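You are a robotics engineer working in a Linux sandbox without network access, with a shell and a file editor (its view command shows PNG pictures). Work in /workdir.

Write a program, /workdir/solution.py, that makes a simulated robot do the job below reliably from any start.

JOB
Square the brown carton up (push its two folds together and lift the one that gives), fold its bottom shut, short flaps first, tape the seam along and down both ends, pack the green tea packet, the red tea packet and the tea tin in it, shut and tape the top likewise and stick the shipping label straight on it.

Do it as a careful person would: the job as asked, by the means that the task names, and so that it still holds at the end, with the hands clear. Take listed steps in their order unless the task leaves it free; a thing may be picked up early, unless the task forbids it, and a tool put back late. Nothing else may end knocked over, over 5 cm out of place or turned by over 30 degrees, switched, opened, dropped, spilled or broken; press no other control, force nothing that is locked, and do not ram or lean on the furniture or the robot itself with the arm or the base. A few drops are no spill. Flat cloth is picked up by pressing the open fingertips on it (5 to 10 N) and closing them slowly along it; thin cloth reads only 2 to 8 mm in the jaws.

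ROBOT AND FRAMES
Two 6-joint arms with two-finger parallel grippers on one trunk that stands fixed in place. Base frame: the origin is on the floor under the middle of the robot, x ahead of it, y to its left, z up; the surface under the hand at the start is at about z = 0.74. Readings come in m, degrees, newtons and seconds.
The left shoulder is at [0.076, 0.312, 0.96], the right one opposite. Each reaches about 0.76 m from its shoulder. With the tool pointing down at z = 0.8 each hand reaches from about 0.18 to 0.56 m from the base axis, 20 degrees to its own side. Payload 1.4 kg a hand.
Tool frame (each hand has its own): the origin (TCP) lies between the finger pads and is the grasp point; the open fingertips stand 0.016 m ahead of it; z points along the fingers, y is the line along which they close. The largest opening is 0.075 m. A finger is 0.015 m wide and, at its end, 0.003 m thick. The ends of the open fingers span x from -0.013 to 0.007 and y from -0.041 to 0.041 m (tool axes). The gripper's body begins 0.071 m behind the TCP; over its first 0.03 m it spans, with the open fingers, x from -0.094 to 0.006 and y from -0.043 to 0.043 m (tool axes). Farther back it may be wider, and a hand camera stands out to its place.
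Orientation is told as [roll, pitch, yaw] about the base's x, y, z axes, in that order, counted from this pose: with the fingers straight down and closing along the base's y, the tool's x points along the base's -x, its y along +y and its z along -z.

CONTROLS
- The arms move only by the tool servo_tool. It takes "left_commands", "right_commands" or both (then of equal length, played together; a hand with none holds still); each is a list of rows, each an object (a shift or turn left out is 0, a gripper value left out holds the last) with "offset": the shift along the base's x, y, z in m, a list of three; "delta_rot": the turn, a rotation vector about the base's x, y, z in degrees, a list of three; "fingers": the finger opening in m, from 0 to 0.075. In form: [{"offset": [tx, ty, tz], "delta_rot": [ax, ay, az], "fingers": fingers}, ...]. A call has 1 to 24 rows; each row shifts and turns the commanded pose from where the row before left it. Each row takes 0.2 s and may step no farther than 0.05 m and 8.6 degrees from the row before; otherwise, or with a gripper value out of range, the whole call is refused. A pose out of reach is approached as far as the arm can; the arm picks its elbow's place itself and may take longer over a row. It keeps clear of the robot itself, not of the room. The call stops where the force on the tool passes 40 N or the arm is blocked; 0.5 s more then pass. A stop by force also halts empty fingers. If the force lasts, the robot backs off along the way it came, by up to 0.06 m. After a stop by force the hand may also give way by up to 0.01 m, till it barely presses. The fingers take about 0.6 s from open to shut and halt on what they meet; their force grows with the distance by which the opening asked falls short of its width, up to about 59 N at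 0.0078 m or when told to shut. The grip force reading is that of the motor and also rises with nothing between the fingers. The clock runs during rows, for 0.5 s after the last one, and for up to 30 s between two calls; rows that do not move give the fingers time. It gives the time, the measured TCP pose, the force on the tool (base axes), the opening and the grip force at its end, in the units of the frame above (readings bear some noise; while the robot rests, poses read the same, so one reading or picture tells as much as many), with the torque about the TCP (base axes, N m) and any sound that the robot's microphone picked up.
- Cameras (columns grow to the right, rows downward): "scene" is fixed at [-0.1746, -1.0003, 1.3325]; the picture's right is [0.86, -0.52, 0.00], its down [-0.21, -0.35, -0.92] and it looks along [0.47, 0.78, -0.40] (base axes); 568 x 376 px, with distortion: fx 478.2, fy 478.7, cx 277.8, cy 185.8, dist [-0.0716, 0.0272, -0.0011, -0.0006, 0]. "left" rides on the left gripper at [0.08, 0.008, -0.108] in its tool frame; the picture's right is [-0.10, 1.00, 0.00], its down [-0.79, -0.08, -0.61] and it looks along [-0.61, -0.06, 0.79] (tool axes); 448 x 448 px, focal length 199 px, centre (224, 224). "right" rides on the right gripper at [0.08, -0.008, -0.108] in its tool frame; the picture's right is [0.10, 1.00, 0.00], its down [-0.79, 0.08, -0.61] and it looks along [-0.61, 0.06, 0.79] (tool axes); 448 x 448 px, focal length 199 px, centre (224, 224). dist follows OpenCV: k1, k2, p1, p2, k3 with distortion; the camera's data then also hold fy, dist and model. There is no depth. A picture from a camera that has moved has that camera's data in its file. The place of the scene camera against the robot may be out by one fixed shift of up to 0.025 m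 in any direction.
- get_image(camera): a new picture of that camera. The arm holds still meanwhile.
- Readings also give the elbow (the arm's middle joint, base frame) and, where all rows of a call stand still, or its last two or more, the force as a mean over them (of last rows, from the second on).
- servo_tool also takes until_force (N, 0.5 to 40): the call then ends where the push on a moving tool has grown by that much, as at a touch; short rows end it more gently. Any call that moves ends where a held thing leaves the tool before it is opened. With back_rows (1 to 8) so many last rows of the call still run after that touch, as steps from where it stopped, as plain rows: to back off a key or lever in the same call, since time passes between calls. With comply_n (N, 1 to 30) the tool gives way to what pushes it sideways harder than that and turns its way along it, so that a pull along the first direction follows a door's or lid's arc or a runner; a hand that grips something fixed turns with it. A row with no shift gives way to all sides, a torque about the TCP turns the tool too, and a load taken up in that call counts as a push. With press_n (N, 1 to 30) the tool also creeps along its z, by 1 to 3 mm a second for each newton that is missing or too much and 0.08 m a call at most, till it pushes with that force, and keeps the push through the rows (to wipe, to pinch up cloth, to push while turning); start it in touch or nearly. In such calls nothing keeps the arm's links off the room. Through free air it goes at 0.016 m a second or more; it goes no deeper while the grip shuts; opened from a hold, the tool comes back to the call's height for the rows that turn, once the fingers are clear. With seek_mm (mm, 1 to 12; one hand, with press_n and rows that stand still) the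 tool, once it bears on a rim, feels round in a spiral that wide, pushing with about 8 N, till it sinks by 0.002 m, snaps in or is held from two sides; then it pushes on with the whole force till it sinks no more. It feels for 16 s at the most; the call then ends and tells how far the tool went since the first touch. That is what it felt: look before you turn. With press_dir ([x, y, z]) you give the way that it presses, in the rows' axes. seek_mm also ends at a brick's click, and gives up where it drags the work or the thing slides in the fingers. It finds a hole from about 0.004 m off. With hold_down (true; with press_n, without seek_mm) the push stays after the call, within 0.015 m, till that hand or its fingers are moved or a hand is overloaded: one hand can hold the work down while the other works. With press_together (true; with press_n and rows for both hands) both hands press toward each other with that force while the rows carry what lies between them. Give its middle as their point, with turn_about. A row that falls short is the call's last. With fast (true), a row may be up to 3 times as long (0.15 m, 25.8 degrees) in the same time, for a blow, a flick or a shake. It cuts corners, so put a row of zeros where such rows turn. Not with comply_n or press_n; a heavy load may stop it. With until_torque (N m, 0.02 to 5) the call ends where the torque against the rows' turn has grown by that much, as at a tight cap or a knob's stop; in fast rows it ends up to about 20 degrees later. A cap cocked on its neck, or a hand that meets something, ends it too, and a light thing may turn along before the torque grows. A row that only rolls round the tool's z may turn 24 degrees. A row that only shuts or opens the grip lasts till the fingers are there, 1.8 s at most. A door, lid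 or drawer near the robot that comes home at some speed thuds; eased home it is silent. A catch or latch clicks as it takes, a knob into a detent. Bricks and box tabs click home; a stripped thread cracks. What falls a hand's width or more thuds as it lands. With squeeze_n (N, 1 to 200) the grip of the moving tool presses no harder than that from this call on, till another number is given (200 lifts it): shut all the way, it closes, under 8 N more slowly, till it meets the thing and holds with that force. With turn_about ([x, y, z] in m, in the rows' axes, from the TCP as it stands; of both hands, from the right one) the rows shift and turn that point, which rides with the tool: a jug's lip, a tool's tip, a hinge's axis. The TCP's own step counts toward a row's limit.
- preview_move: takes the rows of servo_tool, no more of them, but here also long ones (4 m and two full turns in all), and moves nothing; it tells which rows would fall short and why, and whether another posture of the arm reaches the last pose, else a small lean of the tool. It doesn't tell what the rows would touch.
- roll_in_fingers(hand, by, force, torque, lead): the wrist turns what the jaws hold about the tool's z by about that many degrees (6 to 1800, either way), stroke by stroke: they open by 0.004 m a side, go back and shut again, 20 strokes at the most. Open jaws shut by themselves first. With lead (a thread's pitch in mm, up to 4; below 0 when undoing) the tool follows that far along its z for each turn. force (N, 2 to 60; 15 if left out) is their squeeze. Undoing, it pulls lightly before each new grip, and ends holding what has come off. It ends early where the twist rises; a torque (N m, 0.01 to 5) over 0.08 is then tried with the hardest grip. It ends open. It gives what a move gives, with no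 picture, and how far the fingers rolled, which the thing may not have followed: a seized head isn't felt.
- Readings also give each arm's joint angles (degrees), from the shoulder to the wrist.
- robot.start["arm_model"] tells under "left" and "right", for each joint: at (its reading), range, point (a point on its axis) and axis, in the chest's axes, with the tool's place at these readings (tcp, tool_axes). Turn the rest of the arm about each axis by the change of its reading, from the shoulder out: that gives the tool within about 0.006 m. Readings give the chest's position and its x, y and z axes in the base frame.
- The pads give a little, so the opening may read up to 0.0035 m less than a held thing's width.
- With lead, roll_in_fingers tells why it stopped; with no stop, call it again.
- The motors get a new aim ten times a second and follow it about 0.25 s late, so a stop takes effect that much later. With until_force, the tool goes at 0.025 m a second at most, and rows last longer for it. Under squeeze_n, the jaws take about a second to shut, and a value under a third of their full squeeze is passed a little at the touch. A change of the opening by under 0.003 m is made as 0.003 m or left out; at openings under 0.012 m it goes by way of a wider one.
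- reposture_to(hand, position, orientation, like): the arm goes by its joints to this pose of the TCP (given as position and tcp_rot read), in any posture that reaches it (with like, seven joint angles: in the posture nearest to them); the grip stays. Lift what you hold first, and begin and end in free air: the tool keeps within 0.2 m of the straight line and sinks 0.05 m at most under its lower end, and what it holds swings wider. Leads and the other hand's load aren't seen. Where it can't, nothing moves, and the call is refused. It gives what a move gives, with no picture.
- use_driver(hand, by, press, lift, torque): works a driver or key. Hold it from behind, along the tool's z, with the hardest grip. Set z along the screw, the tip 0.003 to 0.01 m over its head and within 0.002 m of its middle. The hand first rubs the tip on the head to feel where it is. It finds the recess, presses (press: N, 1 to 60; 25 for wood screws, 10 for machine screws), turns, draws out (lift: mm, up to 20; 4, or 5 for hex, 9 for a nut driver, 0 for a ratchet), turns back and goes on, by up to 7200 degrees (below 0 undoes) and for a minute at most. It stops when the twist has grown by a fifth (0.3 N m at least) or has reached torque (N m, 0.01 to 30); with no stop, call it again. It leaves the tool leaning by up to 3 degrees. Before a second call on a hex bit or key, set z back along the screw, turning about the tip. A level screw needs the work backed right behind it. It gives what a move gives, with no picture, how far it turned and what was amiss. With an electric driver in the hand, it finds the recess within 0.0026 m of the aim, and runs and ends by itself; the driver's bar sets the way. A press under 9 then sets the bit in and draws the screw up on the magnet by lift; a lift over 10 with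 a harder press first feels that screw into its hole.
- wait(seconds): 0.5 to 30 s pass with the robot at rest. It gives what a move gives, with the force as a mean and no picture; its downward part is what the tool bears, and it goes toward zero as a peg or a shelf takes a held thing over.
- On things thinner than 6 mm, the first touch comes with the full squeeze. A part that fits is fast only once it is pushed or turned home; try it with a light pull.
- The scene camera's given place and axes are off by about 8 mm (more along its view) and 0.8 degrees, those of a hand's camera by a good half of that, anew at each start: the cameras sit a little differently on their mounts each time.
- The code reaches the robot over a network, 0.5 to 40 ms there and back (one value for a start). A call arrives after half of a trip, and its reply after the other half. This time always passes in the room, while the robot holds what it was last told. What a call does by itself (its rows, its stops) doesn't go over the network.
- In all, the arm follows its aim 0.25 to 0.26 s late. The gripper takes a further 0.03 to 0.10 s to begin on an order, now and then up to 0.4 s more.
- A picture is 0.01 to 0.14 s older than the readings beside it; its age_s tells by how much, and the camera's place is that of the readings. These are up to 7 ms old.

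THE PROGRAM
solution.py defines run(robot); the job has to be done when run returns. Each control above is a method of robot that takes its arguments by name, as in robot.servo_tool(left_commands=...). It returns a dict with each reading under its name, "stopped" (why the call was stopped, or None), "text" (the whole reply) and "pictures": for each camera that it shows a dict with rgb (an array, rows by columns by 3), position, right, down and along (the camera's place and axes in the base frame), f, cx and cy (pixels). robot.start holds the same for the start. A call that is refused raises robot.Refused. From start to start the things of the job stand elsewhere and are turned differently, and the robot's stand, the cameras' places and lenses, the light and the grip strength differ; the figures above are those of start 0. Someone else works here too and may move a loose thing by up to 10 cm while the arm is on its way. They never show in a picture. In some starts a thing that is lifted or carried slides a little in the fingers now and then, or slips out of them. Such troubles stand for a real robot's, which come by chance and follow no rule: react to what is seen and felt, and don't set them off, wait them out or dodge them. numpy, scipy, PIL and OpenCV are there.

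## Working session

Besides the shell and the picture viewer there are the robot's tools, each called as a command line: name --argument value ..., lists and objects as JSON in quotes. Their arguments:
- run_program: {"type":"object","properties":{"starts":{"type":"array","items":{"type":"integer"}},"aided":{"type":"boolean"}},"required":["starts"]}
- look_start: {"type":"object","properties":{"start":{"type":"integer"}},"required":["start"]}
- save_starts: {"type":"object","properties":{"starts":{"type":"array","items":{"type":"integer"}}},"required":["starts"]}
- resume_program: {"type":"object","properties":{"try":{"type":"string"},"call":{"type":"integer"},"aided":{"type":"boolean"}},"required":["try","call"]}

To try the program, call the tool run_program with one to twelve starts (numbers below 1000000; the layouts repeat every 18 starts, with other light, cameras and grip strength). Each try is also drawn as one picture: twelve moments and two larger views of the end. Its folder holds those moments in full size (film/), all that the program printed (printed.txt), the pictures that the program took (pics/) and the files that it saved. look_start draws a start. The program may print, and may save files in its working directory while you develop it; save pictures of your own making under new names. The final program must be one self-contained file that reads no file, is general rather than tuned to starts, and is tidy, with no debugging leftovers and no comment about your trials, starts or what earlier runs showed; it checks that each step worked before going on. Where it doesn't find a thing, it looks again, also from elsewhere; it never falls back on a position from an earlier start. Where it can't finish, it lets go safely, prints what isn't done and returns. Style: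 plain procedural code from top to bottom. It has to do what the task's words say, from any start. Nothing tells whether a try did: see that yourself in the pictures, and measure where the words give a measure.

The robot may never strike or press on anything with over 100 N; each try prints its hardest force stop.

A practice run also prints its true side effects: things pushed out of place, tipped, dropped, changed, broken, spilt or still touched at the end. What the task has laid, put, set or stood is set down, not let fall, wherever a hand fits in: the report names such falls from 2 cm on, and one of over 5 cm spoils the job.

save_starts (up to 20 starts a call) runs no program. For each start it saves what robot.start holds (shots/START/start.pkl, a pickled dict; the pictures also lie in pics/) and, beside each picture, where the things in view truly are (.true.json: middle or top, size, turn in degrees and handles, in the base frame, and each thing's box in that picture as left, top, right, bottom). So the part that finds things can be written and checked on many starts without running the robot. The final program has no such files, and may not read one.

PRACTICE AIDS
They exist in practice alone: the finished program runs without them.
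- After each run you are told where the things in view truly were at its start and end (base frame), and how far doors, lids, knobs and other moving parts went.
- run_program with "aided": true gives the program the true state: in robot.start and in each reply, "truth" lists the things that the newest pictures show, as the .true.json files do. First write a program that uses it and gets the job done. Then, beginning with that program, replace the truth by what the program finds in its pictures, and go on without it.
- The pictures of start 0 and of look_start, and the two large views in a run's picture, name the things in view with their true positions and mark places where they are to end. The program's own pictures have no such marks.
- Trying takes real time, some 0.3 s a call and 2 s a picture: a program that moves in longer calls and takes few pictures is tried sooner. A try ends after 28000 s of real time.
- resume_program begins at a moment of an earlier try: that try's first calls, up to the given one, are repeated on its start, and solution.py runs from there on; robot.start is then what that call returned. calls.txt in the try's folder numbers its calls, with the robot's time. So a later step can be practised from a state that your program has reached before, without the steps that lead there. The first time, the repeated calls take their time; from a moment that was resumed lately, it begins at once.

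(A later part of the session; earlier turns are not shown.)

```bash
cd /workdir; cat src/5_survey.py src/6_square.py src/7_fold.py src/9_run.py
```

```text
# ---------------------------------------------------------------- the first look round

def begin(robot):
    S.robot, S.reply, S.heard, S.mount = robot, robot.start, "", {}
    S.calibration, S.things, S.carried = np.zeros(40), {}, {}
    S.far, S.unknown = 0.56, [box((0.17, -2, 0), (2, 2, TABLE + 0.13))]
    S.tool = {hand: (FINGERTIP, EYE) for hand in SIDES}
    S.load = {hand: np.zeros((0, 4)) for hand in SIDES}
    S.opening = {hand: OPEN for hand in SIDES}
    S.sent, S.joints, S.bias, S.trend, S.aim = {}, {}, {}, {}, {}
    for hand in SIDES:
        resume_from_reading(hand)
        make_view(hand, robot.start["pictures"][hand])


# For each hand: the y of the spot to look at, and the joint angles to look from.
TOUR = {"right": [(-0.55, (-35, -15, 95, 65, 90, 0)), (-0.5, (5, 0, 90, 70, 60, 60)), (-0.3, (-20, -10, 100, 60, 110, -50)),
                  (-0.2, (30, 10, 80, 70, 70, 90)), (-0.1, (15, -15, 100, 55, 100, 0)), (-0.1, (40, 15, 85, 65, 80, -80))],
        "left": [(0.1, (0, -10, 95, 65, 70, 0)), (0.0, (-35, 10, 85, 65, 100, 80)), (0.0, (-15, 15, 80, 70, 70, -70)),
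                 (-0.15, (-60, 0, 95, 55, 115, -20)), (-0.2, (-45, 25, 70, 60, 90, 40))]}


def tour():
    views = [snap(hand) for hand in SIDES]
    for hand, stops in TOUR.items():
        park(OTHER[hand])
        for y, near in stops:
            views.append(glance(hand, np.array([0.44, y, TABLE]), 0.42, np.array(near)))
            if len(views) == 3:
                views.append(snap("scene"))
    park("left")
    return views + [snap("scene")]


def doubt_of(name, place, twist):
    """How far off a thing that stands on the table may be."""
    doubt = np.zeros(len(S.things[name]))
    doubt[[0, 1, YAW]] = place, place, twist * (name != "tea tin")
    return doubt


def discover(name, views):
    """Looks for a thing all over the table. Gives how well the pictures bear it out."""
    if name == "carton":
        S.things[name] = np.r_[0.47, -0.2, TABLE + 0.006, 90, 0, 90, 2, np.zeros(8)]
    else:
        S.things[name] = np.array([0.47, -0.2, GUN_HEIGHT if name == "tape gun" else BOARD_TOP, 0, 0, 0])
    search(views, name, np.array([0.3, 0.55]), {"tea tin": 0, "tape gun": 180, "feeder": 180}.get(name, 90))
    return search(views, name, 0.012, 6) / len(views)


def recognise(views):
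    """Finds the things in the pictures and calibrates the arms and the cameras by them."""
    S.calibration, S.information, S.things = np.zeros(40), np.diag(CALIBRATION_DOUBT ** -2), {}
    for view in views:
        place_camera(view)
    for hand in SIDES:
        calibrate_mount(hand, [view for view in views if view.camera == hand])
    unlearned = S.calibration.copy(), S.information.copy()
    for name in ("carton", "feeder") + ITEMS:
        if discover(name, [view for view in views if view.camera == "scene"]) < 0.8:
            del S.things[name]
    for slack in (0.015, 0):
        for view in views:
            align(view, slack)
        S.calibration, S.information = unlearned
        found, _ = fit(views, {name: doubt_of(name, 0.05, 10) for name in S.things}, (6, 5, 4, 3, 3, 2), learn=True)
        if slack:
            for name in ("carton", "feeder", "tape gun") + ITEMS:
                discover(name, views)
            for board, name, offset in (("tea board", "feeder", [-0.07, 0, 0]), ("gun board", "tape gun", [-0.14, 0.048, 0])):
                state = S.things[name]
                S.things[board] = np.r_[(state[:3] + axes_of(state) @ offset)[:2], TABLE, state[3:]]
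                search(views, board, 0.045, 12)
    return found


def lay_out():
    """Notes the free stretch of the table between the two boards, and the place to work at."""
    tea, gun = corners(solids_of("tea board")), corners(solids_of("gun board"))
    S.near, S.far = min(tea[:, 0].min(), gun[:, 0].min()), max(tea[:, 0].max(), gun[:, 0].max()) + 0.015
    S.right_end, S.left_end = gun[:, 1].max(), tea[:, 1].min()
    S.unknown = [box((S.near - 0.02, tea[:, 1].max() + 0.02, 0), (2, 2, TABLE + 0.065))]
    S.spot = np.array([max(min(0.42, S.far - 0.2), S.near + 0.075), min(-0.16, S.left_end - 0.18), 0])
    S.gun_home = S.things["tape gun"].copy()


def survey():
    found = recognise(tour())
    if min(found.values()) < 0.3:
        S.calibration, S.things = np.zeros(40), {}
        raise Trouble(f"the {min(found, key=found.get)} was not found")
    lay_out()


# ---------------------------------------------------------------- looking again

def best_state(views, name, states, parts):
    """The state at which the pictures bear these parts of a thing out best."""
    others, scores = all_solids([name]) + ROBOT_BODY, []
    for state in states:
        solids = solids_of(name, state)
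        blockers = others + [solid for k, solid in enumerate(solids) if k not in parts]
        scores.append(sum(evidence(view, features(view, [solids[k] for k in parts], blockers), state[:3], np.zeros((1, 6)), 3)[0]
                          for view in views))
    return states[int(np.argmax(scores))].copy()


def locate(views, name):
    """Finds a thing where it was thought to be, or farther off if it fits clearly better there."""
    before = S.things[name].copy()
    search(views, name, 0.13, 45 * (name != "tea tin"))
    far_score, far_state = search(views, name, 0.01, 4 * (name != "tea tin")), S.things[name]
    S.things[name] = before
    if search(views, name, 0.015, 5 * (name != "tea tin")) < far_score - 0.15:
        S.things[name] = far_state


def measure(views, name, guesses, flaps):
    """Fits a thing to the pictures, the carton with some of its flaps. Tells whether it is well seen."""
    doubt, tried = doubt_of(name, 0.01, 3), []
    for guess in guesses:
        S.things[name] = guess.copy()
        tried.append((search(views, name, np.array([0.05, 0.09]), 15), S.things[name]))
    if tried:
        S.things[name] = max(tried, key=lambda pair: pair[0])[1]
    locate(views, name)
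    for flap in flaps:
        states = np.repeat([S.things[name]], 30, 0)
        states[:, flap] = np.linspace(-45, 100, 30)
        S.things[name] = best_state(views, name, states, [3 * ((flap - BOTTOM[0]) % 4) + 1 + (flap >= TOP[0])])
        doubt[flap] = 5
    if name == "carton":
        doubt[[2, WALLS]] = 0.002, 3
    landmarks = {other: doubt_of(other, 0.0007, 0.3) for other in S.things if other not in S.carried.values()}
    found, unsure = fit(views, landmarks | {name: doubt})
    if name == "carton":
        S.things[name] = resting(name, S.things[name])
    return found[name] > 0.3 and unsure[name][:2].max() < 0.002


def look(name, guesses=(), flaps=()):
    """Finds a thing again, if need be from elsewhere. Tells whether it and the hands stayed put."""
    before = S.things[name].copy()
    wait(0.5)
    views = [snap(camera) for camera in ("scene", *SIDES)]
    if measure(views, name, guesses, flaps):
        return np.linalg.norm(S.things[name][:2] - before[:2]) < 0.015 and abs(S.things[name][YAW] - before[YAW]) < 8
    for hand in ("right", "left"):
        if hand not in S.carried:
            S.things[name] = before.copy()
            views.append(glance(hand, corners(solids_of(name)).mean(0), 0.35))
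            if measure(views, name, guesses, flaps):
                return False
    S.things[name] = before
    raise Trouble(f"the {name} was not found")


def approach(plan, leeway, name="carton", tools=None):
    """Takes the hands to the first moment of a plan, and plans anew by a last look from there."""
    for _ in range(4):
        moments = plan()
        for hand, tool in adapt(moments, leeway, tools)[1].items():
            use(hand, *tool)
        travel(moments[0])
        if look(name):
            return plan()
    raise Trouble(f"the {name} does not stay where it is")
# ---------------------------------------------------------------- squaring the carton up

ANY_WAY = [15 * X, 15 * Y, 30 * Z]  # the leeway of a hand that works with its shut fingertips


def carton_axes():
    along = swing(X, Y, S.things["carton"][YAW])
    return S.things["carton"][:3].copy(), along, np.cross(along, Z)


def placed(point, yaw, roll=None):
    """The carton's state when it stands at another place."""
    state = S.things["carton"].copy()
    state[[0, 1, ROLL, YAW]] = point[0], point[1], state[ROLL] if roll is None else roll, yaw
    return resting("carton", state)


def lying(walls, slide=0):
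    """The state of the carton on its side at another angle of the walls, its lowest wall slid along."""
    state, along = S.things["carton"].copy(), carton_axes()[1]
    state[:3] += WIDTH / 2 * (swing(-along, Z, walls) - swing(-along, Z, state[WALLS])) + slide * along
    state[WALLS] = walls
    return resting("carton", state)


def drag_flat(goal):
    """Slides the flat carton with two fingertips to a place, square to the robot."""
    def plan():
        centre, along, _ = carton_axes()
        start, end = np.r_[centre[:2], TABLE + 0.011], np.r_[goal[:2], TABLE + 0.011]
        before, after = leaning(along, 0, 12, 0), leaning(Y, 0, 12, 0)
        return [dict(right=Aim(start + 0.07 * Z, before, opening=OPEN)), dict(right=Aim(start + 0.01 * Z, before)),
                dict(right=Aim(start, before, -7 * Z)),
                dict(right=Aim(end, after, 3 * unit(end - start) - 7 * Z), carton=placed(goal, 90)),
                dict(right=Aim(end, after, -5 * Z)), dict(right=Aim(end + 0.08 * Z, after))]

    _, near, down, slide, rest, away = approach(plan, {"right": [20 * Y]})
    move(near)
    settle("right")
    move(down, slide, step=0.01)
    trim(["right"], 0.8, Z)
    move(rest)
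    move(away)


def squeezing(walls, push, slide=0, most=40):
    """The left fingertips are at the carton's left fold, and its right fold lies in the open right jaws."""
    state, along = lying(walls, slide), carton_axes()[1]
    half = WIDTH / 2 * swing(-along, Z, walls) - LENGTH / 2 * along
    lean = np.interp(walls, [2, 45, 90, 135], [10, most, most, 15])
    drop = 0.05 * np.sin(np.radians(lean)) - CARD
    tip = state[:3] + half - drop * Z + (drop * np.tan(np.radians(min(lean, 90 - walls))) - CARD) * along
    axes, force = leaning(along, lean, 10, -8), -push * unit(half)
    foot = (state[:3] - half + 0.004 * along) * [1, 1, 0] + (TABLE + 0.004) * Z
    down = np.interp(walls, [30, 45], [10, 0])
    return dict(left=Aim(foot, leaning(along, np.interp(walls, [45, 90], [-24, -50]), 8, 15), -0.7 * (force @ along) * along - down * Z, 0),
                right=Aim(tip + 0.025 * axes[:, 1], axes, force, 0.05), carton=state)


def open_up():
    """Pushes the two folds together, lifts the right one, and holds the walls beyond square till they keep that."""
    def push_at(walls):
        return np.interp(walls, [6, 10, 15, 22, 30, 45], [25, 20, 15, 11, 9, 7])

    def plan():
        walls, along = S.things["carton"][WALLS], carton_axes()[1]
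        left, right = (squeezing(walls, 0)[hand] for hand in SIDES)
        slide = min(S.left_end - 0.15 - left.point[1], 0)
        moments = [dict(left=Aim(left.point + 0.006 * along + rise * Z, left.axes, opening=0),
                        right=right._replace(point=right.point - 0.012 * along - rise * right.axes[:, 2])) for rise in (0.07, 0.014, 0)]
        angles = [angle for angle in (10, 15, 22, 30, 45, 60, 75, 90, 100, 110) if angle > walls]
        moments += [squeezing(angle, push_at(angle), slide * ramp(angle, max(45, walls), 100)) for angle in angles]
        return moments + [dict(right=moment["right"]._replace(force=along - 12 * Z), carton=moment["carton"])
                          for moment in (squeezing(angle, 0, slide) for angle in (112, 124, 135))]

    _, near, down, *_ = approach(plan, {"left": ANY_WAY, "right": [20 * Y]})
    walls, along = S.things["carton"][WALLS], carton_axes()[1]
    move(near)
    settle("left", "right")
    move(down, step=0.005)
    trim(["right"])
    for push in np.arange(5, push_at(walls) + 1 + 5 * (S.attempt > 0), 5):
        moment = squeezing(walls + (0.15 * push if walls < 10 else 0), push)
        move(dict(moment, left=moment["left"]._replace(point=down["left"].point)), step=0.006)
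        trim(["right"], 0.7, along)
        advance = (where("right")[0] - moment["right"].point) @ along
        if advance > 0.025:
            raise Trouble("the fingers slipped over the fold")
        S.things["carton"][:3] += advance * along
    *rise, lean, on, over = plan()[3:]
    for moment in rise:
        move(moment, step=0.012)
        if moment["carton"][WALLS] > 40:
            trim(["right"], 0.7, swing(-along, Z, moment["carton"][WALLS]))
            trim(["left"], 0.7)
    move(lean)
    move(dict(left=shifted("left", 0.01 * along + 0.003 * Z)))
    move(dict(left=shifted("left", 0.09 * along + 0.12 * Z)))
    for moment in (on, over, over):
        move(moment, step=0.012)
        trim(["right"], 0.7, swing(-along, Z, moment["carton"][WALLS]))
    wait(25)
    wait(25)
    S.bias["right"] *= 0.5
    move(*[dict(right=squeezing(angle, 0, most=15)["right"]._replace(force=-3 * Z), carton=lying(angle)) for angle in (125, 115, 105, 92)], step=0.008)
    move(dict(right=shifted("right", 0.025 * Z - 0.015 * along), carton=lying(90)))
    park("right")
    wait(8)


def look_at_walls():
    look("carton", [lying(angle) for angle in range(2, 125, 8)])


def square_up():
    look_at_walls()
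    goal = np.array([S.spot[0], S.right_end + 0.023 + (LENGTH + WIDTH) / 2, 0])
    for _ in range(3):
        miss = np.abs(S.things["carton"][[0, 1, YAW]] - [*goal[:2], 90])
        if S.things["carton"][WALLS] > 12 or np.all(miss < [0.025, 0.008, 4]):
            break
        drag_flat(goal)
        look("carton")
    if S.things["carton"][WALLS] < 86:
        open_up()
        look_at_walls()
    if abs(S.things["carton"][WALLS] - 90) > 4 + 2 * S.attempt:
        raise Trouble("the carton is not square")


# ---------------------------------------------------------------- turning and folding the carton

def pinching(state, hold, gap, push, lean, rise=0):
    """The shut fingertips of both hands are at the same point of the two short walls."""
    axes, moment = axes_of(state), dict(carton=state)
    for hand, side in SIDES.items():
        point = state[:3] + axes @ (hold + side * np.array([LENGTH / 2 + CARD + gap, -0.003, 0])) + rise * Z
        moment[hand] = Aim(point, turn(lean * axes[:, 0]) @ pointing(90, state[YAW] - 90 - side * 35, 0), -side * push * axes[:, 0], 0)
    return moment


def carrying(goal, hold, push):
    """The moments of taking the carton to a new state. Held off its middle, it swings a quarter turn."""
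    start = S.things["carton"].copy()
    goal = np.r_[goal[:WALLS], start[WALLS:]]
    shares = np.linspace(0, 1, 7)[1:]
    states = [resting("carton", start + share * (goal - start)) for share in shares]
    first, last = (state[:3] + axes_of(state) @ hold for state in (start, goal))
    swings = goal[ROLL] != start[ROLL]
    top = np.r_[last[:2], max(state[2] + (axes_of(state) @ hold)[2] for state in states) + (0.015 if swings else 0.003)]
    moments = [pinching(start, hold, 0.05, 0, 45, 0.1), pinching(start, hold, 0.018, 0, 35), pinching(start, hold, 0, push, 35)]
    for share, state in zip(shares, states):
        state[:3] = first + share * (top - first) - axes_of(state) @ hold
        moments.append(pinching(state, hold, 0, push, 35 + 35 * swings * share))
    lean = 35 + 35 * swings
    return moments + [pinching(goal, hold, 0, push, lean), pinching(goal, hold, 0.025, 0, lean), pinching(goal, hold, 0.055, 0, 45, 0.08)]


def carry(goal, hold, push):
    _, beside, pinch, *way, down, loose, away = approach(lambda: carrying(goal, hold, push), dict.fromkeys(SIDES, ANY_WAY))
    move(beside)
    settle(*SIDES)
    move(pinch, step=0.008)
    move(*way, step=0.01)
    trim(SIDES, 0.7, axes_of(goal)[:, 0])
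    move(down, step=0.006)
    move(loose, step=0.008)
    move(away)


def turn_over(roll, place):
    """Tumbles the carton away from the robot, quarter by quarter, till it has this roll."""
    for _ in range(5):
        state = S.things["carton"]
        latest = np.ceil(state[ROLL] / 90) * 90
        look("carton", [placed(state, state[YAW], angle) for angle in (latest, latest - 90)])
        state, across = S.things["carton"], carton_axes()[2]
        if state[ROLL] == roll:
            return
        hold = -0.035 * across if state[ROLL] % 180 else -0.05 * across - 0.011 * Z
        carry(placed(place, 89, state[ROLL] + 90), hold @ axes_of(state), 5)
    raise Trouble("the carton does not turn over")


def upper_flaps():
    return BOTTOM if S.things["carton"][ROLL] == 180 else TOP


def folding(long, angle, reach, gap=0, push=0):
    """Each hand's shut fingertips are on one of a pair of upper flaps."""
    centre, along, across = carton_axes()
    moment = dict(carton=S.things["carton"].copy())
    moment["carton"][upper_flaps()[:2] if long else upper_flaps()[2:]] = angle
    for hand, side in SIDES.items():
        if long:
            out, hinge = -side * across, LONG_HINGE * Z - side * (WIDTH / 2 * across - 0.003 * along)
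            axes = turn(-25 * along) @ pointing(50, heading(-side * along), -side * 30)
        else:
            out, hinge = side * along, SHORT_HINGE * Z + side * LENGTH / 2 * along
            axes = turn(-20 * along) @ pointing(32, heading(-side * along), -side * 10)
        normal = swing(out, Z, angle)
        moment[hand] = Aim(centre + hinge + reach * swing(Z, -out, angle) + (0.0045 + gap) * normal, axes, -push * normal, 0)
    return moment


def fold_short_flaps():
    """Folds the short flaps on into the carton and holds them, so that they spring back to level."""
    deepest, seconds = (140, 20) if S.things["carton"][ROLL] == 180 else (128, 30)

    def plan():
        return ([folding(False, 0, 0.075, 0.05), folding(False, 0, 0.055, 0.015)]
                + [folding(False, angle, 0.055 - angle / 14000, push=2) for angle in (0, 30, 60, 90, 115, deepest)]
                + [folding(False, angle, 0.045) for angle in (115, 90, 70)] + [folding(False, 60, 0.05, 0.02), folding(False, 0, 0.11, 0.02)])

    _, beside, *rest = approach(plan, dict.fromkeys(SIDES, ANY_WAY))
    move(beside)
    settle(*SIDES)
    for moments in (rest[:4], rest[4:6], rest[5:6]):
        move(*moments, step=0.012)
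        trim(SIDES, 0.6)
    wait(seconds)
    move(*rest[6:], step=0.012)
    flaps = upper_flaps()[2:]
    S.things["carton"][flaps] = 80
    look("carton", flaps=flaps)
    if S.things["carton"][flaps].min() < 65:
        raise Trouble("a short flap stands up again")


def fold_long_flaps():
    """Folds the long flaps down and holds them, so that they spring back only half way."""
    def plan():
        return ([folding(True, 0, 0.11, 0.03), folding(True, 0, 0.06, 0.015)]
                + [folding(True, angle, np.interp(angle, [50, 90], [0.06, 0.052]), push=min(1.5 + angle / 10, 6))
                   for angle in (0, 12, 24, 36, 48, 60, 72, 84, 91)]
                + [folding(True, angle, 0.055, push=2) for angle in (70, 50, 30)] + [folding(True, 20, 0.055, 0.02), folding(True, 0, 0.11, 0.03)])

    _, beside, *rest = approach(plan, dict.fromkeys(SIDES, ANY_WAY))
    move(beside)
    settle(*SIDES)
    for moment in rest[:9]:
        move(moment, step=0.012)
        trim(SIDES, 0.6)
    wait(15)
    S.bias = {hand: 0.3 * bias for hand, bias in S.bias.items()}
    move(*rest[9:], step=0.012)
    flaps = upper_flaps()[:2]
    S.things["carton"][flaps] = 53
    look("carton", flaps=flaps)
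    if S.things["carton"][flaps].min() < 42:
        raise Trouble("a long flap stands up again")


# ---------------------------------------------------------------- the job

STEPS = [("find the things", survey),
         ("square the carton up", square_up),
         ("turn its bottom up", lambda: turn_over(180, S.spot)),
         ("fold the short bottom flaps", fold_short_flaps),
         ("fold the long bottom flaps", fold_long_flaps),
         ]


def do(name, step):
    """Tries a step up to three times. Tells whether it worked."""
    for S.attempt in range(3):
        try:
            step()
            return True
        except (Trouble, S.robot.Refused) as trouble:
            print(f"Could not {name}: {trouble}.")
            back_off()
    return False


def run(robot):
    begin(robot)
    for k, (name, step) in enumerate(STEPS):
        if not do(name, step):
            print("Not done:", "; ".join(name for name, _ in STEPS[k:]))
            break
```

```bash
cd /workdir; cat dev/spy.py dev/dry.py dev/lg.sh dev/all.sh /tmp/d1.py /tmp/d2.py; cat solution.py; ls runs | tail -20
```

```text
"""dev wrapper: logs calls and truth"""
import sys,pickle,time,json,glob,os,traceback,numpy as np; sys.path.insert(0,'/workdir/dev')
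import main as M
from main import *
np.set_printoptions(precision=4,suppress=True,linewidth=220)
def body_points(th):
    t=np.radians(th); d=0.15*np.array([-np.cos(t),np.sin(t),0]); A=np.array([.105,0,0]); B=-A; U=np.array([0,0,1.])
    mids=dict(front=0*A,right=B+d/2,back=d,left=A+d/2); out={}
    nrm=dict(front=-Y,back=Y,right=np.array([-np.sin(t),-np.cos(t),0]),left=np.array([np.sin(t),np.cos(t),0]))
    for k,m in mids.items():
        out[(k+' wall' if k!='front' else 'brown carton','centre')]=m+0.0017*nrm[k]
        hz=0.0505 if k in('front','back') else 0.047
        out[(k+' top flap','pivot')]=m+0.0017*nrm[k]+hz*U; out[(k+' bottom flap','pivot')]=m+0.0017*nrm[k]-hz*U
    out[('right wall','pivot')]=B; out[('back wall','pivot')]=B+d; out[('left wall','pivot')]=A+d
    return out
def true_carton(T):
    try:
        th=T['left wall']['now'] if 'left wall' in T else T['right wall']['now'] if 'right wall' in T else 180-T['back wall']['now']
        B=body_points(th); ks=[k for k in B if k[0] in T]
        P=np.array([B[k] for k in ks]); Q=np.array([T[k[0]][k[1]] for k in ks])
        R=Rotation.align_vectors(Q-Q.mean(0),P-P.mean(0))[0].as_matrix(); o=Q.mean(0)-R@P.mean(0)
        c=o+R@(B[('back wall','centre')]-[0,0.0017,0])/2
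        fl=[T.get(f'{w} {e} flap',{}).get('now',np.nan) for e in ('bottom','top') for w in ('front','back','left','right')]
        return np.r_[c,Rotation.from_matrix(R).as_euler('xyz',degrees=True),th,fl]
    except Exception as e: return None
def fmt(s):
    if s is None: return '?'
    o='(%.0f %.0f %.0f) r%.0f p%.0f y%.1f'%(*(np.array(s[:3])*1000),s[3]%360 if s[3]%360<350 else s[3]%360-360,s[4],s[5])
    if len(s)>6: o+=' w%.1f ['%s[6]+' '.join('%.0f'%x for x in s[7:11])+'|'+' '.join('%.0f'%x for x in s[11:])+']'
    return o
NAMES={'tape gun':'red tape gun','label':'shipping label','feeder':'shipping label'}
class Spy:
    def __init__(s,robot):
        s.r=robot; s.start=robot.start; s.Refused=robot.Refused; s.truth={}; s.all={}; s.n=0; s.t=robot.start.get('t',0)
        s.f=open('notes.txt','w',buffering=1); s.g=open('log.txt','w',buffering=1); s.take(robot.start)
    def take(s,r):
        if r.get('truth'):
            s.truth={t['name'].replace('brown carton ',''):t for t in r['truth']}; s.all.update(s.truth)
        if 't' in r: s.t=r['t']
        return r
    def note(s,*a): print(f'[{s.n} {s.t:.0f}s]',*a,file=s.f); print(f'[{s.n} {s.t:.0f}s] ##',*a,file=s.g)
    def true(s,name):
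        if name=='carton': return fmt(true_carton(s.truth))
        t=s.truth.get(NAMES.get(name,name))
        if not t: return '?'
        return '(%.0f %.0f %.0f) y%s t%s'%(*(np.array(t['centre'])*1000),t.get('yaw'),t.get('tilt'))+(' h%s'%(np.array(t['handles'][0])*1000).round() if t.get('handles') else '')
    def __getattr__(s,k):
        def call(**kw):
            r=s.take(getattr(s.r,k)(**kw)); s.n+=1
            if r.get('stopped') and 'until_force' not in kw: s.note('  STOP',r['stopped'][:110])
            if r.get('heard'): s.note('  HEARD',str(r['heard'])[:80])
            try:
                if k!='get_image':
                    old=S.reply; S.reply=r; fr=[f.name for f in traceback.extract_stack() if f.filename.endswith('main.py')]
                    o=[]
                    for h in SIDES:
                        if h+'_commands' in kw:
                            p,R=where(h); o.append('%s e=%s/%.0f F=%s g%.0f'%(h[0],((p-S.aim[h].point)*1000).round().astype(int),np.linalg.norm(turn_between(R,S.aim[h].axes)),np.round(r[h+'_contact_force']).astype(int),r[h+'_finger_gap']*1000))
                    S.reply=old
                    print(f'[{s.n} {s.t:.0f}s]','/'.join(x for x in fr if x not in ('do','play','send','run'))[-34:],*o,s.true('carton'),*[s.true(n) for n in S.carried.values()],file=s.g)
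                else: print(f'[{s.n}] pic',kw['camera'],file=s.g)
            except Exception as e: print('log?',repr(e),file=s.g)
            return r
        return call
    def save(s,k):
        D={a:b for a,b in vars(S).items() if a not in('robot','reply')}
        pickle.dump(dict(S=D,k=k,n=s.n,all=s.all,p=np.r_[S.reply['left_position'],S.reply['right_position']]),open(f'state_{s.t:.1f}_{s.n}_{k}.pkl','wb'))
def wrap_fn(name,after):
    f=getattr(M,name)
    def g(*a,**k):
        t=time.process_time(); r=f(*a,**k); after(r,time.process_time()-t,*a,**k); return r
    setattr(M,name,g)
def slim(v): return SimpleNamespace(**{k:x for k,x in vars(v).items() if k not in('shade','maps','free','lens')},lens={k:x for k,x in v.lens.items() if k!='rgb'})
def instrument(spy):
    f=M.measure
    def keep(views,*a,**k):
        pickle.dump(dict(S={a:b for a,b in vars(S).items() if a not in('robot','reply')},views=[slim(v) for v in views],a=a,k=k,truth=spy.truth),open(f'look_{spy.n}.pkl','wb'))
        return f(views,*a,**k)
    M.measure=keep
    wrap_fn('measure',lambda r,dt,views,name,*a,**k: spy.note('  look',name,r,'%.2f'%S.found if hasattr(S,'found') else '',fmt(S.things[name]),'TRUE',spy.true(name),'cpu%.0f'%dt))
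    wrap_fn('adapt',lambda r,dt,*a,**k: spy.note('  adapt %.1f'%r[0],'cpu%.0f'%dt) if r[0]>3 else None)
    wrap_fn('fit',lambda r,dt,views,doubts,*a,**k: setattr(S,'found',min(r[0][n] for n in doubts if doubts[n][0]>0.005)) if any(d[0]>0.005 for d in doubts.values()) else None)
def go(robot,first=None,last=99):
    spy=Spy(robot); k0=0
    if spy.t>0:
        p=np.r_[robot.start['left_position'],robot.start['right_position']]; best=(9,None,None)
        for f in sorted(glob.glob('/workdir/runs/*/state_*.pkl')):
            if abs(float(os.path.basename(f).split('_')[1])-spy.t)<3:
                D=pickle.load(open(f,'rb')); e=np.abs(D['p']-p).max()
                if e<=best[0]: best=(e,f,D)
        assert best[0]<0.004,best[:2]
        D=best[2]; vars(S).update(D['S']); S.robot,S.reply=spy,robot.start; k0=D['k']; spy.n=D['n']; spy.all={**D['all'],**spy.all}; spy.note('resumed',best[1])
    else: begin(spy)
    instrument(spy)
    M.print=lambda *a:(spy.note('PRINT',*a),print(*a))
    for k,(name,step) in enumerate(STEPS):
        if k<(k0 if first is None else first) or k>last: continue
        spy.note('=== step',k,name)
        try: ok=do(name,step)
        except Exception: spy.note(traceback.format_exc()); raise
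        if not ok: spy.note('FAILED'); break
        S.reply=spy.wait(seconds=0.5); spy.save(k+1)
    spy.get_image(camera='scene'); spy.note('end',spy.true('carton'))
"""dry run: dry.py first last layouts..."""
import sys,time,copy,traceback; sys.path.insert(0,'/workdir/dev')
from fake import *
L=pickle.load(open('/workdir/dev/layouts_old.pkl','rb'))
OUT=[]; VERB=[0]
def setup(st):
    vars(S).clear(); r=Fake(st); begin(r); D=copy.deepcopy(L[st])
    for k in('things','calibration','information'): setattr(S,k,D[k])
    g=S.things['tape gun']; g[:3]+=axes_of(g)@[0.228,-0.036,0]; g[2]=GUN_HEIGHT; lay_out(); S.attempt=0
    for h in SIDES:
        q=np.array([SIDES[h]*15,-25,105,60,90,0.]); r.P[h]=list(arm(h,q,NOMINAL)[1:])
    S.reply=r.rep()
    for h in SIDES: resume_from_reading(h)
    return r
def who(): return '/'.join(f.name for f in traceback.extract_stack() if f.filename.endswith('main.py') and f.name not in('play','move','approach','follow','travel','do'))
M.look=lambda *a,**k:True
M.loaded=lambda h,j,f:j
_adapt=M.adapt
def adapt2(*a,**k):
    r=_adapt(*a,**k)
    if who().split('/')[-1]!='adapt' and (r[0]>3 or VERB[0]): OUT.append('%s:c%.0f'%(who().split('/')[-1],r[0]))
    return r
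M.adapt=adapt2
_play=M.play
def play2(paths,openings,**o):
    for h,p in paths.items():
        p=np.array(p); b=arm_balls(h,p); sp=np.minimum(p-LOWEST,HIGHEST-p).min()
        n=len(hand_balls(0))
        gap=clearance(np.concatenate([b[:,TIP_BALLS:n],b[:,-11:]],1),room(['carton'])).min()
        ob=arm_balls(OTHER[h],np.array(paths.get(OTHER[h],[read_joints(OTHER[h])])))
        g2=ball_gap(b,ob).min()
        if (sp<1 or gap<0.001 or g2<0.001) and not (OUT and OUT[-1].startswith('%s:%s['%(who().split('/')[-1],h[0]))): OUT.append('%s:%s[sp%.0f room%.0f arm%.0f]'%(who().split('/')[-1],h[0],sp,gap*1000,g2*1000))
    return _play(paths,openings,**o)
M.play=play2
def dry(st,fn):
    r=setup(st); OUT.clear(); t=time.time()
    try: fn()
    except Trouble as e: OUT.append('TROUBLE %s @%s'%(e,'/'.join(f'{f.name}:{f.lineno}' for f in traceback.extract_tb(e.__traceback__)[1:])))
    print(st,'spot',(S.spot[:2]*1000).round(),'%.0fs sim %.0fs'%(time.time()-t,r.t),' '.join(OUT),flush=True)
#!/bin/sh
# lg.sh run pattern [n] : log lines from the first match of pattern on
sed 's/square_up\///; s/ p-\?0 / /g' /workdir/runs/$1/log.txt | grep -v " pic \|/wait\|settle" | awk "/$2/{f=1} f" | if [ -z "$4" ]; then sed 's/\[[-0-9nan ]*|[-0-9nan ]*\]//g'; else cat; fi | cut -c1-190 | head -${3:-20}
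#!/bin/sh
sh /workdir/dev/build.sh; (python $1 0 1 2 3 4 5 6 7 > /tmp/o1 2>&1 &  python $1 8 9 10 11 12 13 14 15 > /tmp/o2 2>&1; wait); cat /tmp/o1 /tmp/o2 | cut -c1-${2:-260}
import sys; sys.path.insert(0,'/workdir/dev')
from dry import *
for st in map(int,sys.argv[1:]): dry(st,square_up)
import sys; sys.path.insert(0,'/workdir/dev')
from dry import *
def f():
    for n,s in STEPS[1:]: s()
for st in map(int,sys.argv[1:]): dry(st,f)
import sys; sys.path.insert(0,'/workdir/dev')
import spy
def run(robot): spy.go(robot)
047_start11
047_start12
047_start13
047_start14
047_start15
047_start2
047_start3
047_start5
047_start6
047_start8
048_start0
048_start16
048_start4
048_start5
048_start7
048_start9
049_start0
049_start16
049_start4
049_start7
```

```bash
cd /workdir; cat dev/job.py; sed -n 283,310p src/3_vision.py
```

```text
from lib import *
def flat():
    pic('scene'); c,R,th=true_box(); return c,R[:,0]
def drag(target):
    c,a=flat(); yaw=np.degrees(np.arctan2(a[1],a[0]))-90
    R=rot([0,-12,yaw]); R1=rot([0,-12,0])
    move(right=jpath('right',tip([*c[:2],0.80],R,0.075)))
    t=tip([*c[:2],0.77],R); move(right=t); settle(right=t)
    touch('right',[0,0,-0.03]); move(right=rel('right',[0,0,-0.002]))
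    move(right=(G.cmd['right'][0]+[*(target-c[:2]),0],rv([0,0,-yaw])@G.cmd['right'][1]),v=0.015)
    move(right=rel('right',[0,0,0.06],0.0)); boxnote('dragged')
def open_up():
    for hr in (0.002,0.004,0.001):
        c,a=flat(); c[2]=0.742; A=c+0.18*a; C=c-0.18*a
        RL=rot([-35,-8,15]); RR=rot([0,-8,-15])
        move(left=jpath('left',tip(A+0.011*a+0.07*Z,RL,0.0)))
        move(right=tip(C-0.015*a+0.06*Z,RR,0.0))
        tl=tip(A+0.011*a+0.018*Z,RL);tr=tip(C-0.015*a+0.018*Z,RR)
        move(left=tl,right=tr); settle(left=tl,right=tr)
        touch('left',[0,0,-0.03]);touch('right',[0,0,-0.03])
        pl=pose('left')[0];pr=pose('right')[0]+[0,0,hr]; hands('touch')
        move(left=loaded('left',pl,RL,[0,0,-10]),right=(pr+[0,0,0.001],RR))
        for k in range(6):
            pr[1]=pose('right')[0][1]+0.01
            move(right=corr('right',pr,RR))
            if force('right')[1]<-4.5: break
        hands('pinch')
        z0=pr[2]; dz=G.cmd['right'][0][2]-pr[2]
        for F in (5,10,15,20,25,30):
            pr[1]=pose('right')[0][1]; pr[2]=z0+0.0004*F
            p,R=loaded('right',pr,RR,[0,F,0])
            if F>5: dz+=0.7*(zz-pose('right')[0][2])
            zz=pr[2]
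            r=move(left=loaded('left',pl,RL,[0,-F*0.7,-10]),right=(p+[0,0,dz],R))
            if F>10: both(F)
            if r['stopped'] or true_box()[2]>4: break
        if true_box()[2]>4: break
        move(left=(pose('left')[0]+[0,0.0,0.002],RL),right=(pose('right')[0]+[0,-0.005,-0.005],RR))
        move(left=rel('left',[0,0.01,0.0]),right=rel('right',[0,-0.015,0.0]))
        move(left=rel('left',[0,0,0.06]),right=rel('right',[0,0,0.06]))
    t0=tippos('right'); th0=np.radians(5.7)
    B=t0+0.15*np.array([0,np.cos(th0),-np.sin(th0)])
    def arc(a,F,R,r):
        t=np.radians(a); return push('right',B+r*np.array([0,-np.cos(t),np.sin(t)]),R,[0,F,0])
    for a,F in ((10,20),(15,14),(22,10),(30,8),(45,6),(60,4),(75,3),(90,3),(96,3)):
        move(left=loaded('left',pl,RL,[0,-F*0.7,-10]),right=arc(a,F,rot([a*0.33,-8,-15]),0.15-a*0.0002),v=0.02); boxnote(a)
    move(right=[arc(a,0,rot([30,-8,-15]),0.132) for a in (85,70,55,40)],v=0.015); boxnote('back')
    move(right=rel('right',[0,-0.02,0.04]))
    return pl,RL
def crease(pl,RL):
    move(right=rel('right',[0,-0.07,0.03],0.06))
    move(left=(pl+0.003*Z,RL)); pl=pl-0.06*Y
    move(left=(pl+0.004*Z,RL),v=0.01); settle(left=(pl+0.003*Z,RL)); move(left=rel('left',[0,0,-0.006]))
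    pic('scene'); c,Rb,th=true_box(); a=Rb[:,0]; boxnote('shifted'); hands()
    w=lambda t:-a*np.cos(np.radians(t))+Z*np.sin(np.radians(t))
    B=c-0.075*w(th)-0.105*a
    def low(t,out=0):
        R=rot([40,-15,-10]); n=-a*np.sin(np.radians(t))-Z*np.cos(np.radians(t))
        return B+0.117*w(t)+(0.0033+out)*n+0.03*R[:,1],R
    def top(t):
        R=rot([np.interp(t,[95,125],[40,5]),-15,-10])
        return B+0.15*w(t)+0.046*a+0.0033*Z-0.03*R[:,1],R
    p,R=low(th,0.012)
    move(right=[tip(p-0.05*R[:,2],R),tip(p,R)]); settle(right=tip(p,R))
    move(right=[push('right',*low(t),2.5*a) for t in (55,70,85)]+[push('right',*top(92),2.5*a-8*Z)],v=0.015); boxnote(92); hands()
    move(left=[(pl+0.01*Z+0.008*Y,RL),(pl+[0,0.01,0.18],RL),(pl+[0,0.06,0.22],RL)]); boxnote('left off')
    for t in (100,110,120,130,135):
        move(right=push('right',*top(t),np.interp(t,[90,110],[2.5,1])*a-8*Z),v=0.015); boxnote(t); hands()
    pause(30); pause(30); boxnote('held')
    p,R=top(135)
    move(right=[push('right',top(t)[0],R,-3*Z) for t in (125,115,105,95)],v=0.01); boxnote('up')
    move(right=rel('right',[0,0,0.04],0.0)); boxnote('free')
    for k in range(2): pause(8); boxnote('free')
def clamp(h,a,phi,beta=55):
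    s=1 if h=='left' else -1; b=np.radians(beta)
    return rv(phi*a)@frame(-s*np.cos(b)*a+np.sin(b)*np.cross(a,Z),x=-Z)
def tumble(ext,off,target,psi=88,F=5,skew=0.0,ph=(35,80),box=None):
    """ext: (near,far,down,up) extents about the centre; off: pinch point (forward,up) from the centre"""
    if box is None:
        pic('scene'); c,Rb,th=true_box(); a=Rb[:,0]*np.sign(Rb[1,0]); a[2]=0; a=unit(a)
    else: c,a=box
    f=np.cross(a,Z)
    P=c+off[0]*f+off[1]*Z; S=dict(left=1,right=-1)
    def both_at(P,a,phi,gap,F,turn=0):
        sk=rv(turn*a)@Z*skew
        return {h:push(h,P+S[h]*((0.108+gap)*a-sk),clamp(h,a,phi),-S[h]*F*a,0.0) for h in S}
    p0,p1=ph
    T=both_at(P+0.1*Z,a,p0+10,0.05,0)
    move(left=jpath('left',T['left']),right=jpath('right',T['right']))
    T=both_at(P,a,p0,0.02,0); move(**T); settle(**T); hands('beside')
    E={h:G.cmd[h][0]-T[h][0] for h in S}
    def go(W,**kw): move(**{h:[(w[h][0]+E[h],)+w[h][1:] for w in W] for h in S},**kw)
    go([both_at(P,a,p0,0.0,F)],v=0.008); hands('pinched'); boxnote()
    a1=rv([0,0,psi])@X; f1=np.cross(a1,Z)
    corners=np.array([[x-off[0],z-off[1]] for x in (-ext[0],ext[1]) for z in (-ext[2],ext[3])])
    def turned(d,v):
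        d=np.radians(d); return np.array([v[0]*np.cos(d)+v[1]*np.sin(d),-v[0]*np.sin(d)+v[1]*np.cos(d)])
    height=lambda d:0.74-min(turned(d,k)[1] for k in corners)
    Q=np.array([*target,0])+turned(90,off)[0]*f1; top=max(height(d) for d in range(91))+0.015
    W=[]
    for k in np.linspace(0,1,7)[1:]:
        p=P+(Q-P)*k; p[2]=P[2]+(top-P[2])*k
        W.append(both_at(p,unit(a+(a1-a)*k),p0+(p1-p0)*k,0,F,90*k))
    go(W,v=0.012,w=4); hands('turned'); boxnote(); pic('scene')
    Q=Q+height(90)*Z
    go([both_at(Q,a1,p1,0,F,90)],v=0.006); hands('down'); boxnote(); pic('scene')
    go([both_at(Q,a1,p1,0.025,0,90)],v=0.008); boxnote('let go')
    go([both_at(Q+0.08*Z,a1,p1-25,0.06,0,90)]); pic('scene'); boxnote()
SIDE=dict(left=1,right=-1)
def standing():
    pic('scene'); c,Rb,th=true_box(); a=Rb[:,0]*np.sign(Rb[1,0]); a[2]=0; a=unit(a)
    return c,a,np.cross(a,Z)
def poke(h,a,gam,fwd=0,roll=0):
    s=SIDE[h]; g=np.radians(gam)
    return rv(-fwd*a)@frame(-s*a*np.sin(g)-Z*np.cos(g),x=s*a)@rv([0,0,-s*roll])
def fold_short(hold=20,end=140):
    c,a,f=standing()
    def at(t,r,out=0,gam=32,F=0):
        t=np.radians(t); T={}
        for h,s in SIDE.items():
            w=Z*np.cos(t)-s*a*np.sin(t); n=s*a*np.cos(t)+Z*np.sin(t)
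            T[h]=push(h,c+0.047*Z+s*0.105*a+r*w+(0.004+out)*n,poke(h,a,gam,20,10),-F*n,0.0)
        return T
    T=at(0,0.075,0.05); move(**{h:jpath(h,T[h]) for h in T})
    T=at(0,0.055,0.015); move(**T); settle(**T); hands('beside')
    E={h:G.cmd[h][0]-T[h][0] for h in T}
    def go(W,**kw): move(**{h:[(w[h][0]+E[h],)+w[h][1:] for w in W] for h in SIDE},**kw)
    for t in (0,30,60,90,115,end):
        go([at(t,np.interp(t,[0,90,140],[0.055,0.05,0.045]),F=2)],v=0.012); boxnote(t); hands()
    pic('scene'); pause(hold)
    go([at(t,0.045) for t in (115,90,70)]+[at(60,0.05,0.02),at(0,0.11,0.02)],v=0.012); pic('scene'); boxnote('free'); pause(3); boxnote()
def fold_long(hold=10):
    c,a,f=standing(); D=dict(left=-f,right=f); R={h:poke(h,a,50,25,30) for h in SIDE}
    def pt(h,t,r,out=0):
        t=np.radians(t); w=Z*np.cos(t)-D[h]*np.sin(t); n=D[h]*np.cos(t)+Z*np.sin(t)
        return c+0.0505*Z+0.075*D[h]+r*w+(0.005+out)*n+0.003*SIDE[h]*a,n
    def at(t,r,out=0,F=0): return {h:push(h,pt(h,t,r,out)[0],R[h],-F*pt(h,t,r,out)[1],0.0) for h in SIDE}
    T=at(0,0.11,0.03); move(**{h:jpath(h,T[h]) for h in T})
    T=at(0,0.06,0.015); move(**T); settle(**T); hands('beside')
    E={h:G.cmd[h][0]-T[h][0] for h in T}
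    def go(W,**kw): move(**{h:[(w[h][0]+E[h],)+w[h][1:] for w in W] for h in SIDE},**kw)
    for t in (0,12,24,36,48,60,72,84,91):
        r=np.interp(t,[0,50,90],[0.06,0.06,0.052])
        go([at(t,r,F=np.interp(t,[0,45],[1.5,6]))],v=0.012); boxnote(t)
        e={h:pt(h,t,r)[0]-tippos(h) for h in SIDE}; note((e['left']*1000).round(),(e['right']*1000).round(),force('left'),force('right'))
        for h in SIDE: E[h]=E[h]+0.6*e[h]
    pic('scene'); pause(hold)
    go([at(t,0.055,F=2) for t in (70,50,30)]+[at(20,0.055,0.02),at(0,0.11,0.03)],v=0.012); pic('scene'); boxnote('free'); pause(3); boxnote()
def fetch_gun():
    ux=rv([0,0,11])@X; H=np.array([0.409,-0.537,0.772])+0.045*ux; R=rv([0,0,28])@TG
    move(right=jpath('right',(np.array([0.40,-0.45,1.0]),rot([0,-10,-30]),0.075),(H+[0,0,0.13],R,0.075)))
    move(right=(H,R)); settle(right=(H,R))
    move(right=(None,None,0.0)); move(right=(None,None,0.0))
    move(right=rel('right',[0,0,0.15]),v=0.02); note(gunstate(),G.last['right_finger_gap'])
def hold_flaps(c,a,s=0.065,F=14):
    R=rv([0,0,12])@poke('left',a,45); P=c+s*a+0.054*Z
    move(left=jpath('left',tip(P+0.08*Z,R,0.075))); t=tip(P+0.04*Z,R); move(left=t); settle(left=t)
    E=G.cmd['left'][0]-t[0]
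    W=[push('left',P+z*Z,R,-f*Z) for z,f in ((0.02,4),(0.0,8),(0,F))]
    move(left=[(w[0]+E,w[1]) for w in W],v=0.01); hands('held'); boxnote()
GW=4.5
def gun_to(P,psi,al,F=(0,0,0)):
    """command with the gun's weight allowed for"""
    Rg=gunR(psi,al); P=np.array(P,float); p=P-Rg@ROLLER; R=Rg@TG
    q=ik('right',p,R); J=fk('right',q)[2]; F=np.asarray(F,float); W=GW*Z
    dq=J.T@np.r_[F+W,np.cross(P-p,F)+np.cross(Rg@[0.048,0.015,0],W)]/KQ+G.dq
    return fk('right',q+np.degrees(dq))[:2]
G.dq=np.zeros(6)
def gun_settle(P,psi,al):
    move(right=gun_to(P,psi,al))
    G.dq=G.dq+0.9*np.radians(ik('right',*gun(P,psi,al))-ik('right',*pose('right')))
    move(right=gun_to(P,psi,al)); note('settled',np.degrees(G.dq).round(1),gunstate())
def shift(target,psi,F=4,phi=45,dz=0.02):
    c,a,f=standing(); P=c+dz*Z; a1=rv([0,0,psi])@X; Q=np.array([*target,P[2]])
    def at(P,a,gap,F): return {h:push(h,P+s*(0.108+gap)*a,clamp(h,a,phi),-s*F*a,0.0) for h,s in SIDE.items()}
    T=at(P+0.1*Z,a,0.05,0); move(**{h:jpath(h,T[h]) for h in T})
    T=at(P,a,0.02,0); move(**T); settle(**T); E={h:G.cmd[h][0]-T[h][0] for h in T}
    def go(W,**kw): move(**{h:[(w[h][0]+E[h],)+w[h][1:] for w in W] for h in SIDE},**kw)
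    go([at(P,a,0,F)],v=0.008)
    go([at(P+(Q-P)*k+0.004*Z,unit(a+(a1-a)*k),0,F) for k in (0.25,0.5,0.75,1)]+[at(Q,a1,0,F)],v=0.01,w=3)
    go([at(Q,a1,0.025,0)],v=0.008); go([at(Q+0.1*Z,a1,0.06,0)]); boxnote('shifted')
def stroke1(c,a,al0=100):
    f=np.cross(a,Z); psi=np.degrees(np.arctan2(a[1],a[0]))
    P=c-0.2*a+0.12*Z
    move(right=jpath("right",gun_to(P,psi,60))); move(right=gun_path(P-0.07*Z,psi,80)); gun_settle(c-0.15*a,psi,al0)
    P=c-0.12*a
    for F in (2,5,8,11):
        move(right=gun_to(P,psi,al0,F*a),v=0.006); note(F,gunstate())
        if G.heard: break
    for z,F,al in ((0.02,7,al0),(0.04,5,al0),(0.054,2,al0-5)):
        move(right=gun_to(P+z*Z,psi,al,F*a),v=0.006); note(z,gunstate())
    pic('scene')
    for s,z,F,al in ((-0.118,0.064,0,95),(-0.105,0.064,3,85),(-0.08,0.064,7,75),(-0.05,0.064,7,75),(-0.02,0.064,7,75)):
        move(right=gun_to(c+s*a+z*Z,psi,al,-F*Z),v=0.008); note(s,gunstate())
    boxnote(); pic('scene'); pic('left')
def gun_path(P,psi,al,n=6):
    p0,R0_=G.cmd['right']; p1,R1=gun_to(P,psi,al); o=TG.T@ROLLER
    w=Rot.from_matrix(R1@R0_.T).as_rotvec(degrees=True); W=[]
    for k in np.linspace(0,1,n+1)[1:]:
        R=rv(k*w)@R0_; W.append(((p0+R0_@o)*(1-k)+(p1+R1@o)*k-R@o,R))
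    return W
def shift2(target,psi,beta,F=4,phi=45,dz=0.02):
    c,a,f=standing(); P=c+dz*Z; a1=rv([0,0,psi])@X; Q=np.array([*target,P[2]])
    def at(P,a,gap,F): return {h:push(h,P+s*(0.108+gap)*a,clamp(h,a,phi,beta[h]),-s*F*a,0.0) for h,s in SIDE.items()}
    T=at(P+0.1*Z,a,0.05,0); move(**{h:jpath(h,T[h]) for h in T})
    T=at(P,a,0.02,0); move(**T); settle(**T); E={h:G.cmd[h][0]-T[h][0] for h in T}
    def go(W,**kw): move(**{h:[(w[h][0]+E[h],)+w[h][1:] for w in W] for h in SIDE},**kw)
    go([at(P,a,0,F)],v=0.008)
    go([at(P+(Q-P)*k+0.004*Z,unit(a+(a1-a)*k),0,F) for k in (0.25,0.5,0.75,1)]+[at(Q,a1,0,F)],v=0.01,w=3)
    go([at(Q,a1,0.025,0)],v=0.008); go([at(Q+0.1*Z,a1,0.06,0)]); boxnote('shifted')
def aim(tilt,head,roll):
    z=np.sin(np.radians(tilt))*(rv([0,0,head])@X)-np.cos(np.radians(tilt))*Z
    return frame(z,x=-Z)@rv([0,0,roll])
def hold_flaps2(c,a,s=0.065,F=14):
    R=poke('left',a,45); P=c+s*a+0.054*Z
    move(left=jpath('left',tip(P+0.08*Z,R,0.075))); t=tip(P+0.04*Z,R); move(left=t); settle(left=t)
    E=G.cmd['left'][0]-t[0]
    W=[push('left',P+z*Z,R,-f*Z) for z,f in ((0.02,4),(0.0,8),(0,F))]
    move(left=[(w[0]+E,w[1]) for w in W],v=0.01); hands('held'); boxnote()
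def gun_back():
    ux=rv([0,0,11])@X; H=np.array([0.409,-0.537,0.772])+0.045*ux; R=rv([0,0,22])@TG
    move(right=jpath('right',(H+[0,0,0.25],R)),v=0.03,w=6); move(right=(H+[0,0,0.04],R)); note(gunstate())
    move(right=(H+[0,0,0.005],R),v=0.006); note(gunstate()); move(right=(None,None,0.06)); move(right=rel('right',[0,0,0.12])); pic('scene'); note(gunstate(),G.truth.get('red tape gun',{}).get('yaw'))


def calibrate_mount(hand, views):
    """Finds how a hand's camera sits from the edges of its own fingers."""
    lines = np.array([[(7, 2.6, 16), (8.5, 6.4, -12.1)], [(8.5, 6.4, -12.1), (9.8, 22.5, -53.5)], [(-7.2, 0, 13.3), (-33.1, 0, -24.4)]]) / 1000
    share = np.linspace(0.1, 0.9, 16)[:, None, None]
    finger = (lines[:, 0] + share * (lines[:, 1] - lines[:, 0])).reshape(-1, 3) + views[0].arms[hand][1] / 2 * Y
    points = np.vstack([finger, finger * [1, -1, 1]])
    directions = np.tile(unit(lines[:, 1] - lines[:, 0]), (32, 1)) * np.repeat([[1, 1, 1], [1, -1, 1]], 48, 0)
    slots = slice(SLOTS[hand].start + 11, SLOTS[hand].stop)
    errors, prior = np.zeros(6), np.diag(CALIBRATION_DOUBT[slots] ** -2)
    for reach in (40, 15, 4, 3, 2, 2):
        eye, axes = S.mount[hand][0] + errors[:3], turn(errors[3:]) @ S.mount[hand][1]
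        views = [SimpleNamespace(shade=view.shade, lens=view.lens, eye=eye, axes=axes) for view in views]
        matches = [match_edges(view, points, directions, reach) for view in views]
        rows = -np.hstack([matches[0][2], np.radians(np.cross(points - eye, matches[0][2]))])
        if reach > 4:
            contrast = np.mean([np.minimum(edge_steps(view, *normals(view, points, directions), reach)[1], 0.4) for view in views], 0)
            shifts = np.random.default_rng(0).normal(size=(6000, 3)) * reach * 0.00016
            steps = np.clip(2 * (shifts @ rows[:, :3].T + reach) + 0.5, 0, 4 * reach).astype(int)
            errors[:3] += shifts[cv2.blur(contrast, (9, 1))[np.arange(len(points)), steps].mean(1).argmax()]
        else:
            normal = prior + np.mean([rows.T @ (weight[:, None] * rows) for _, weight, _ in matches], 0)
            errors += np.linalg.solve(normal, np.mean([rows.T @ (weight * miss) for miss, weight, _ in matches], 0) - prior @ errors)
    S.calibration[slots] = errors
    S.information[slots, slots] = np.linalg.inv(np.linalg.inv(normal) + np.diag([0.0006 ** 2] * 3 + [0.2 ** 2] * 3))
```

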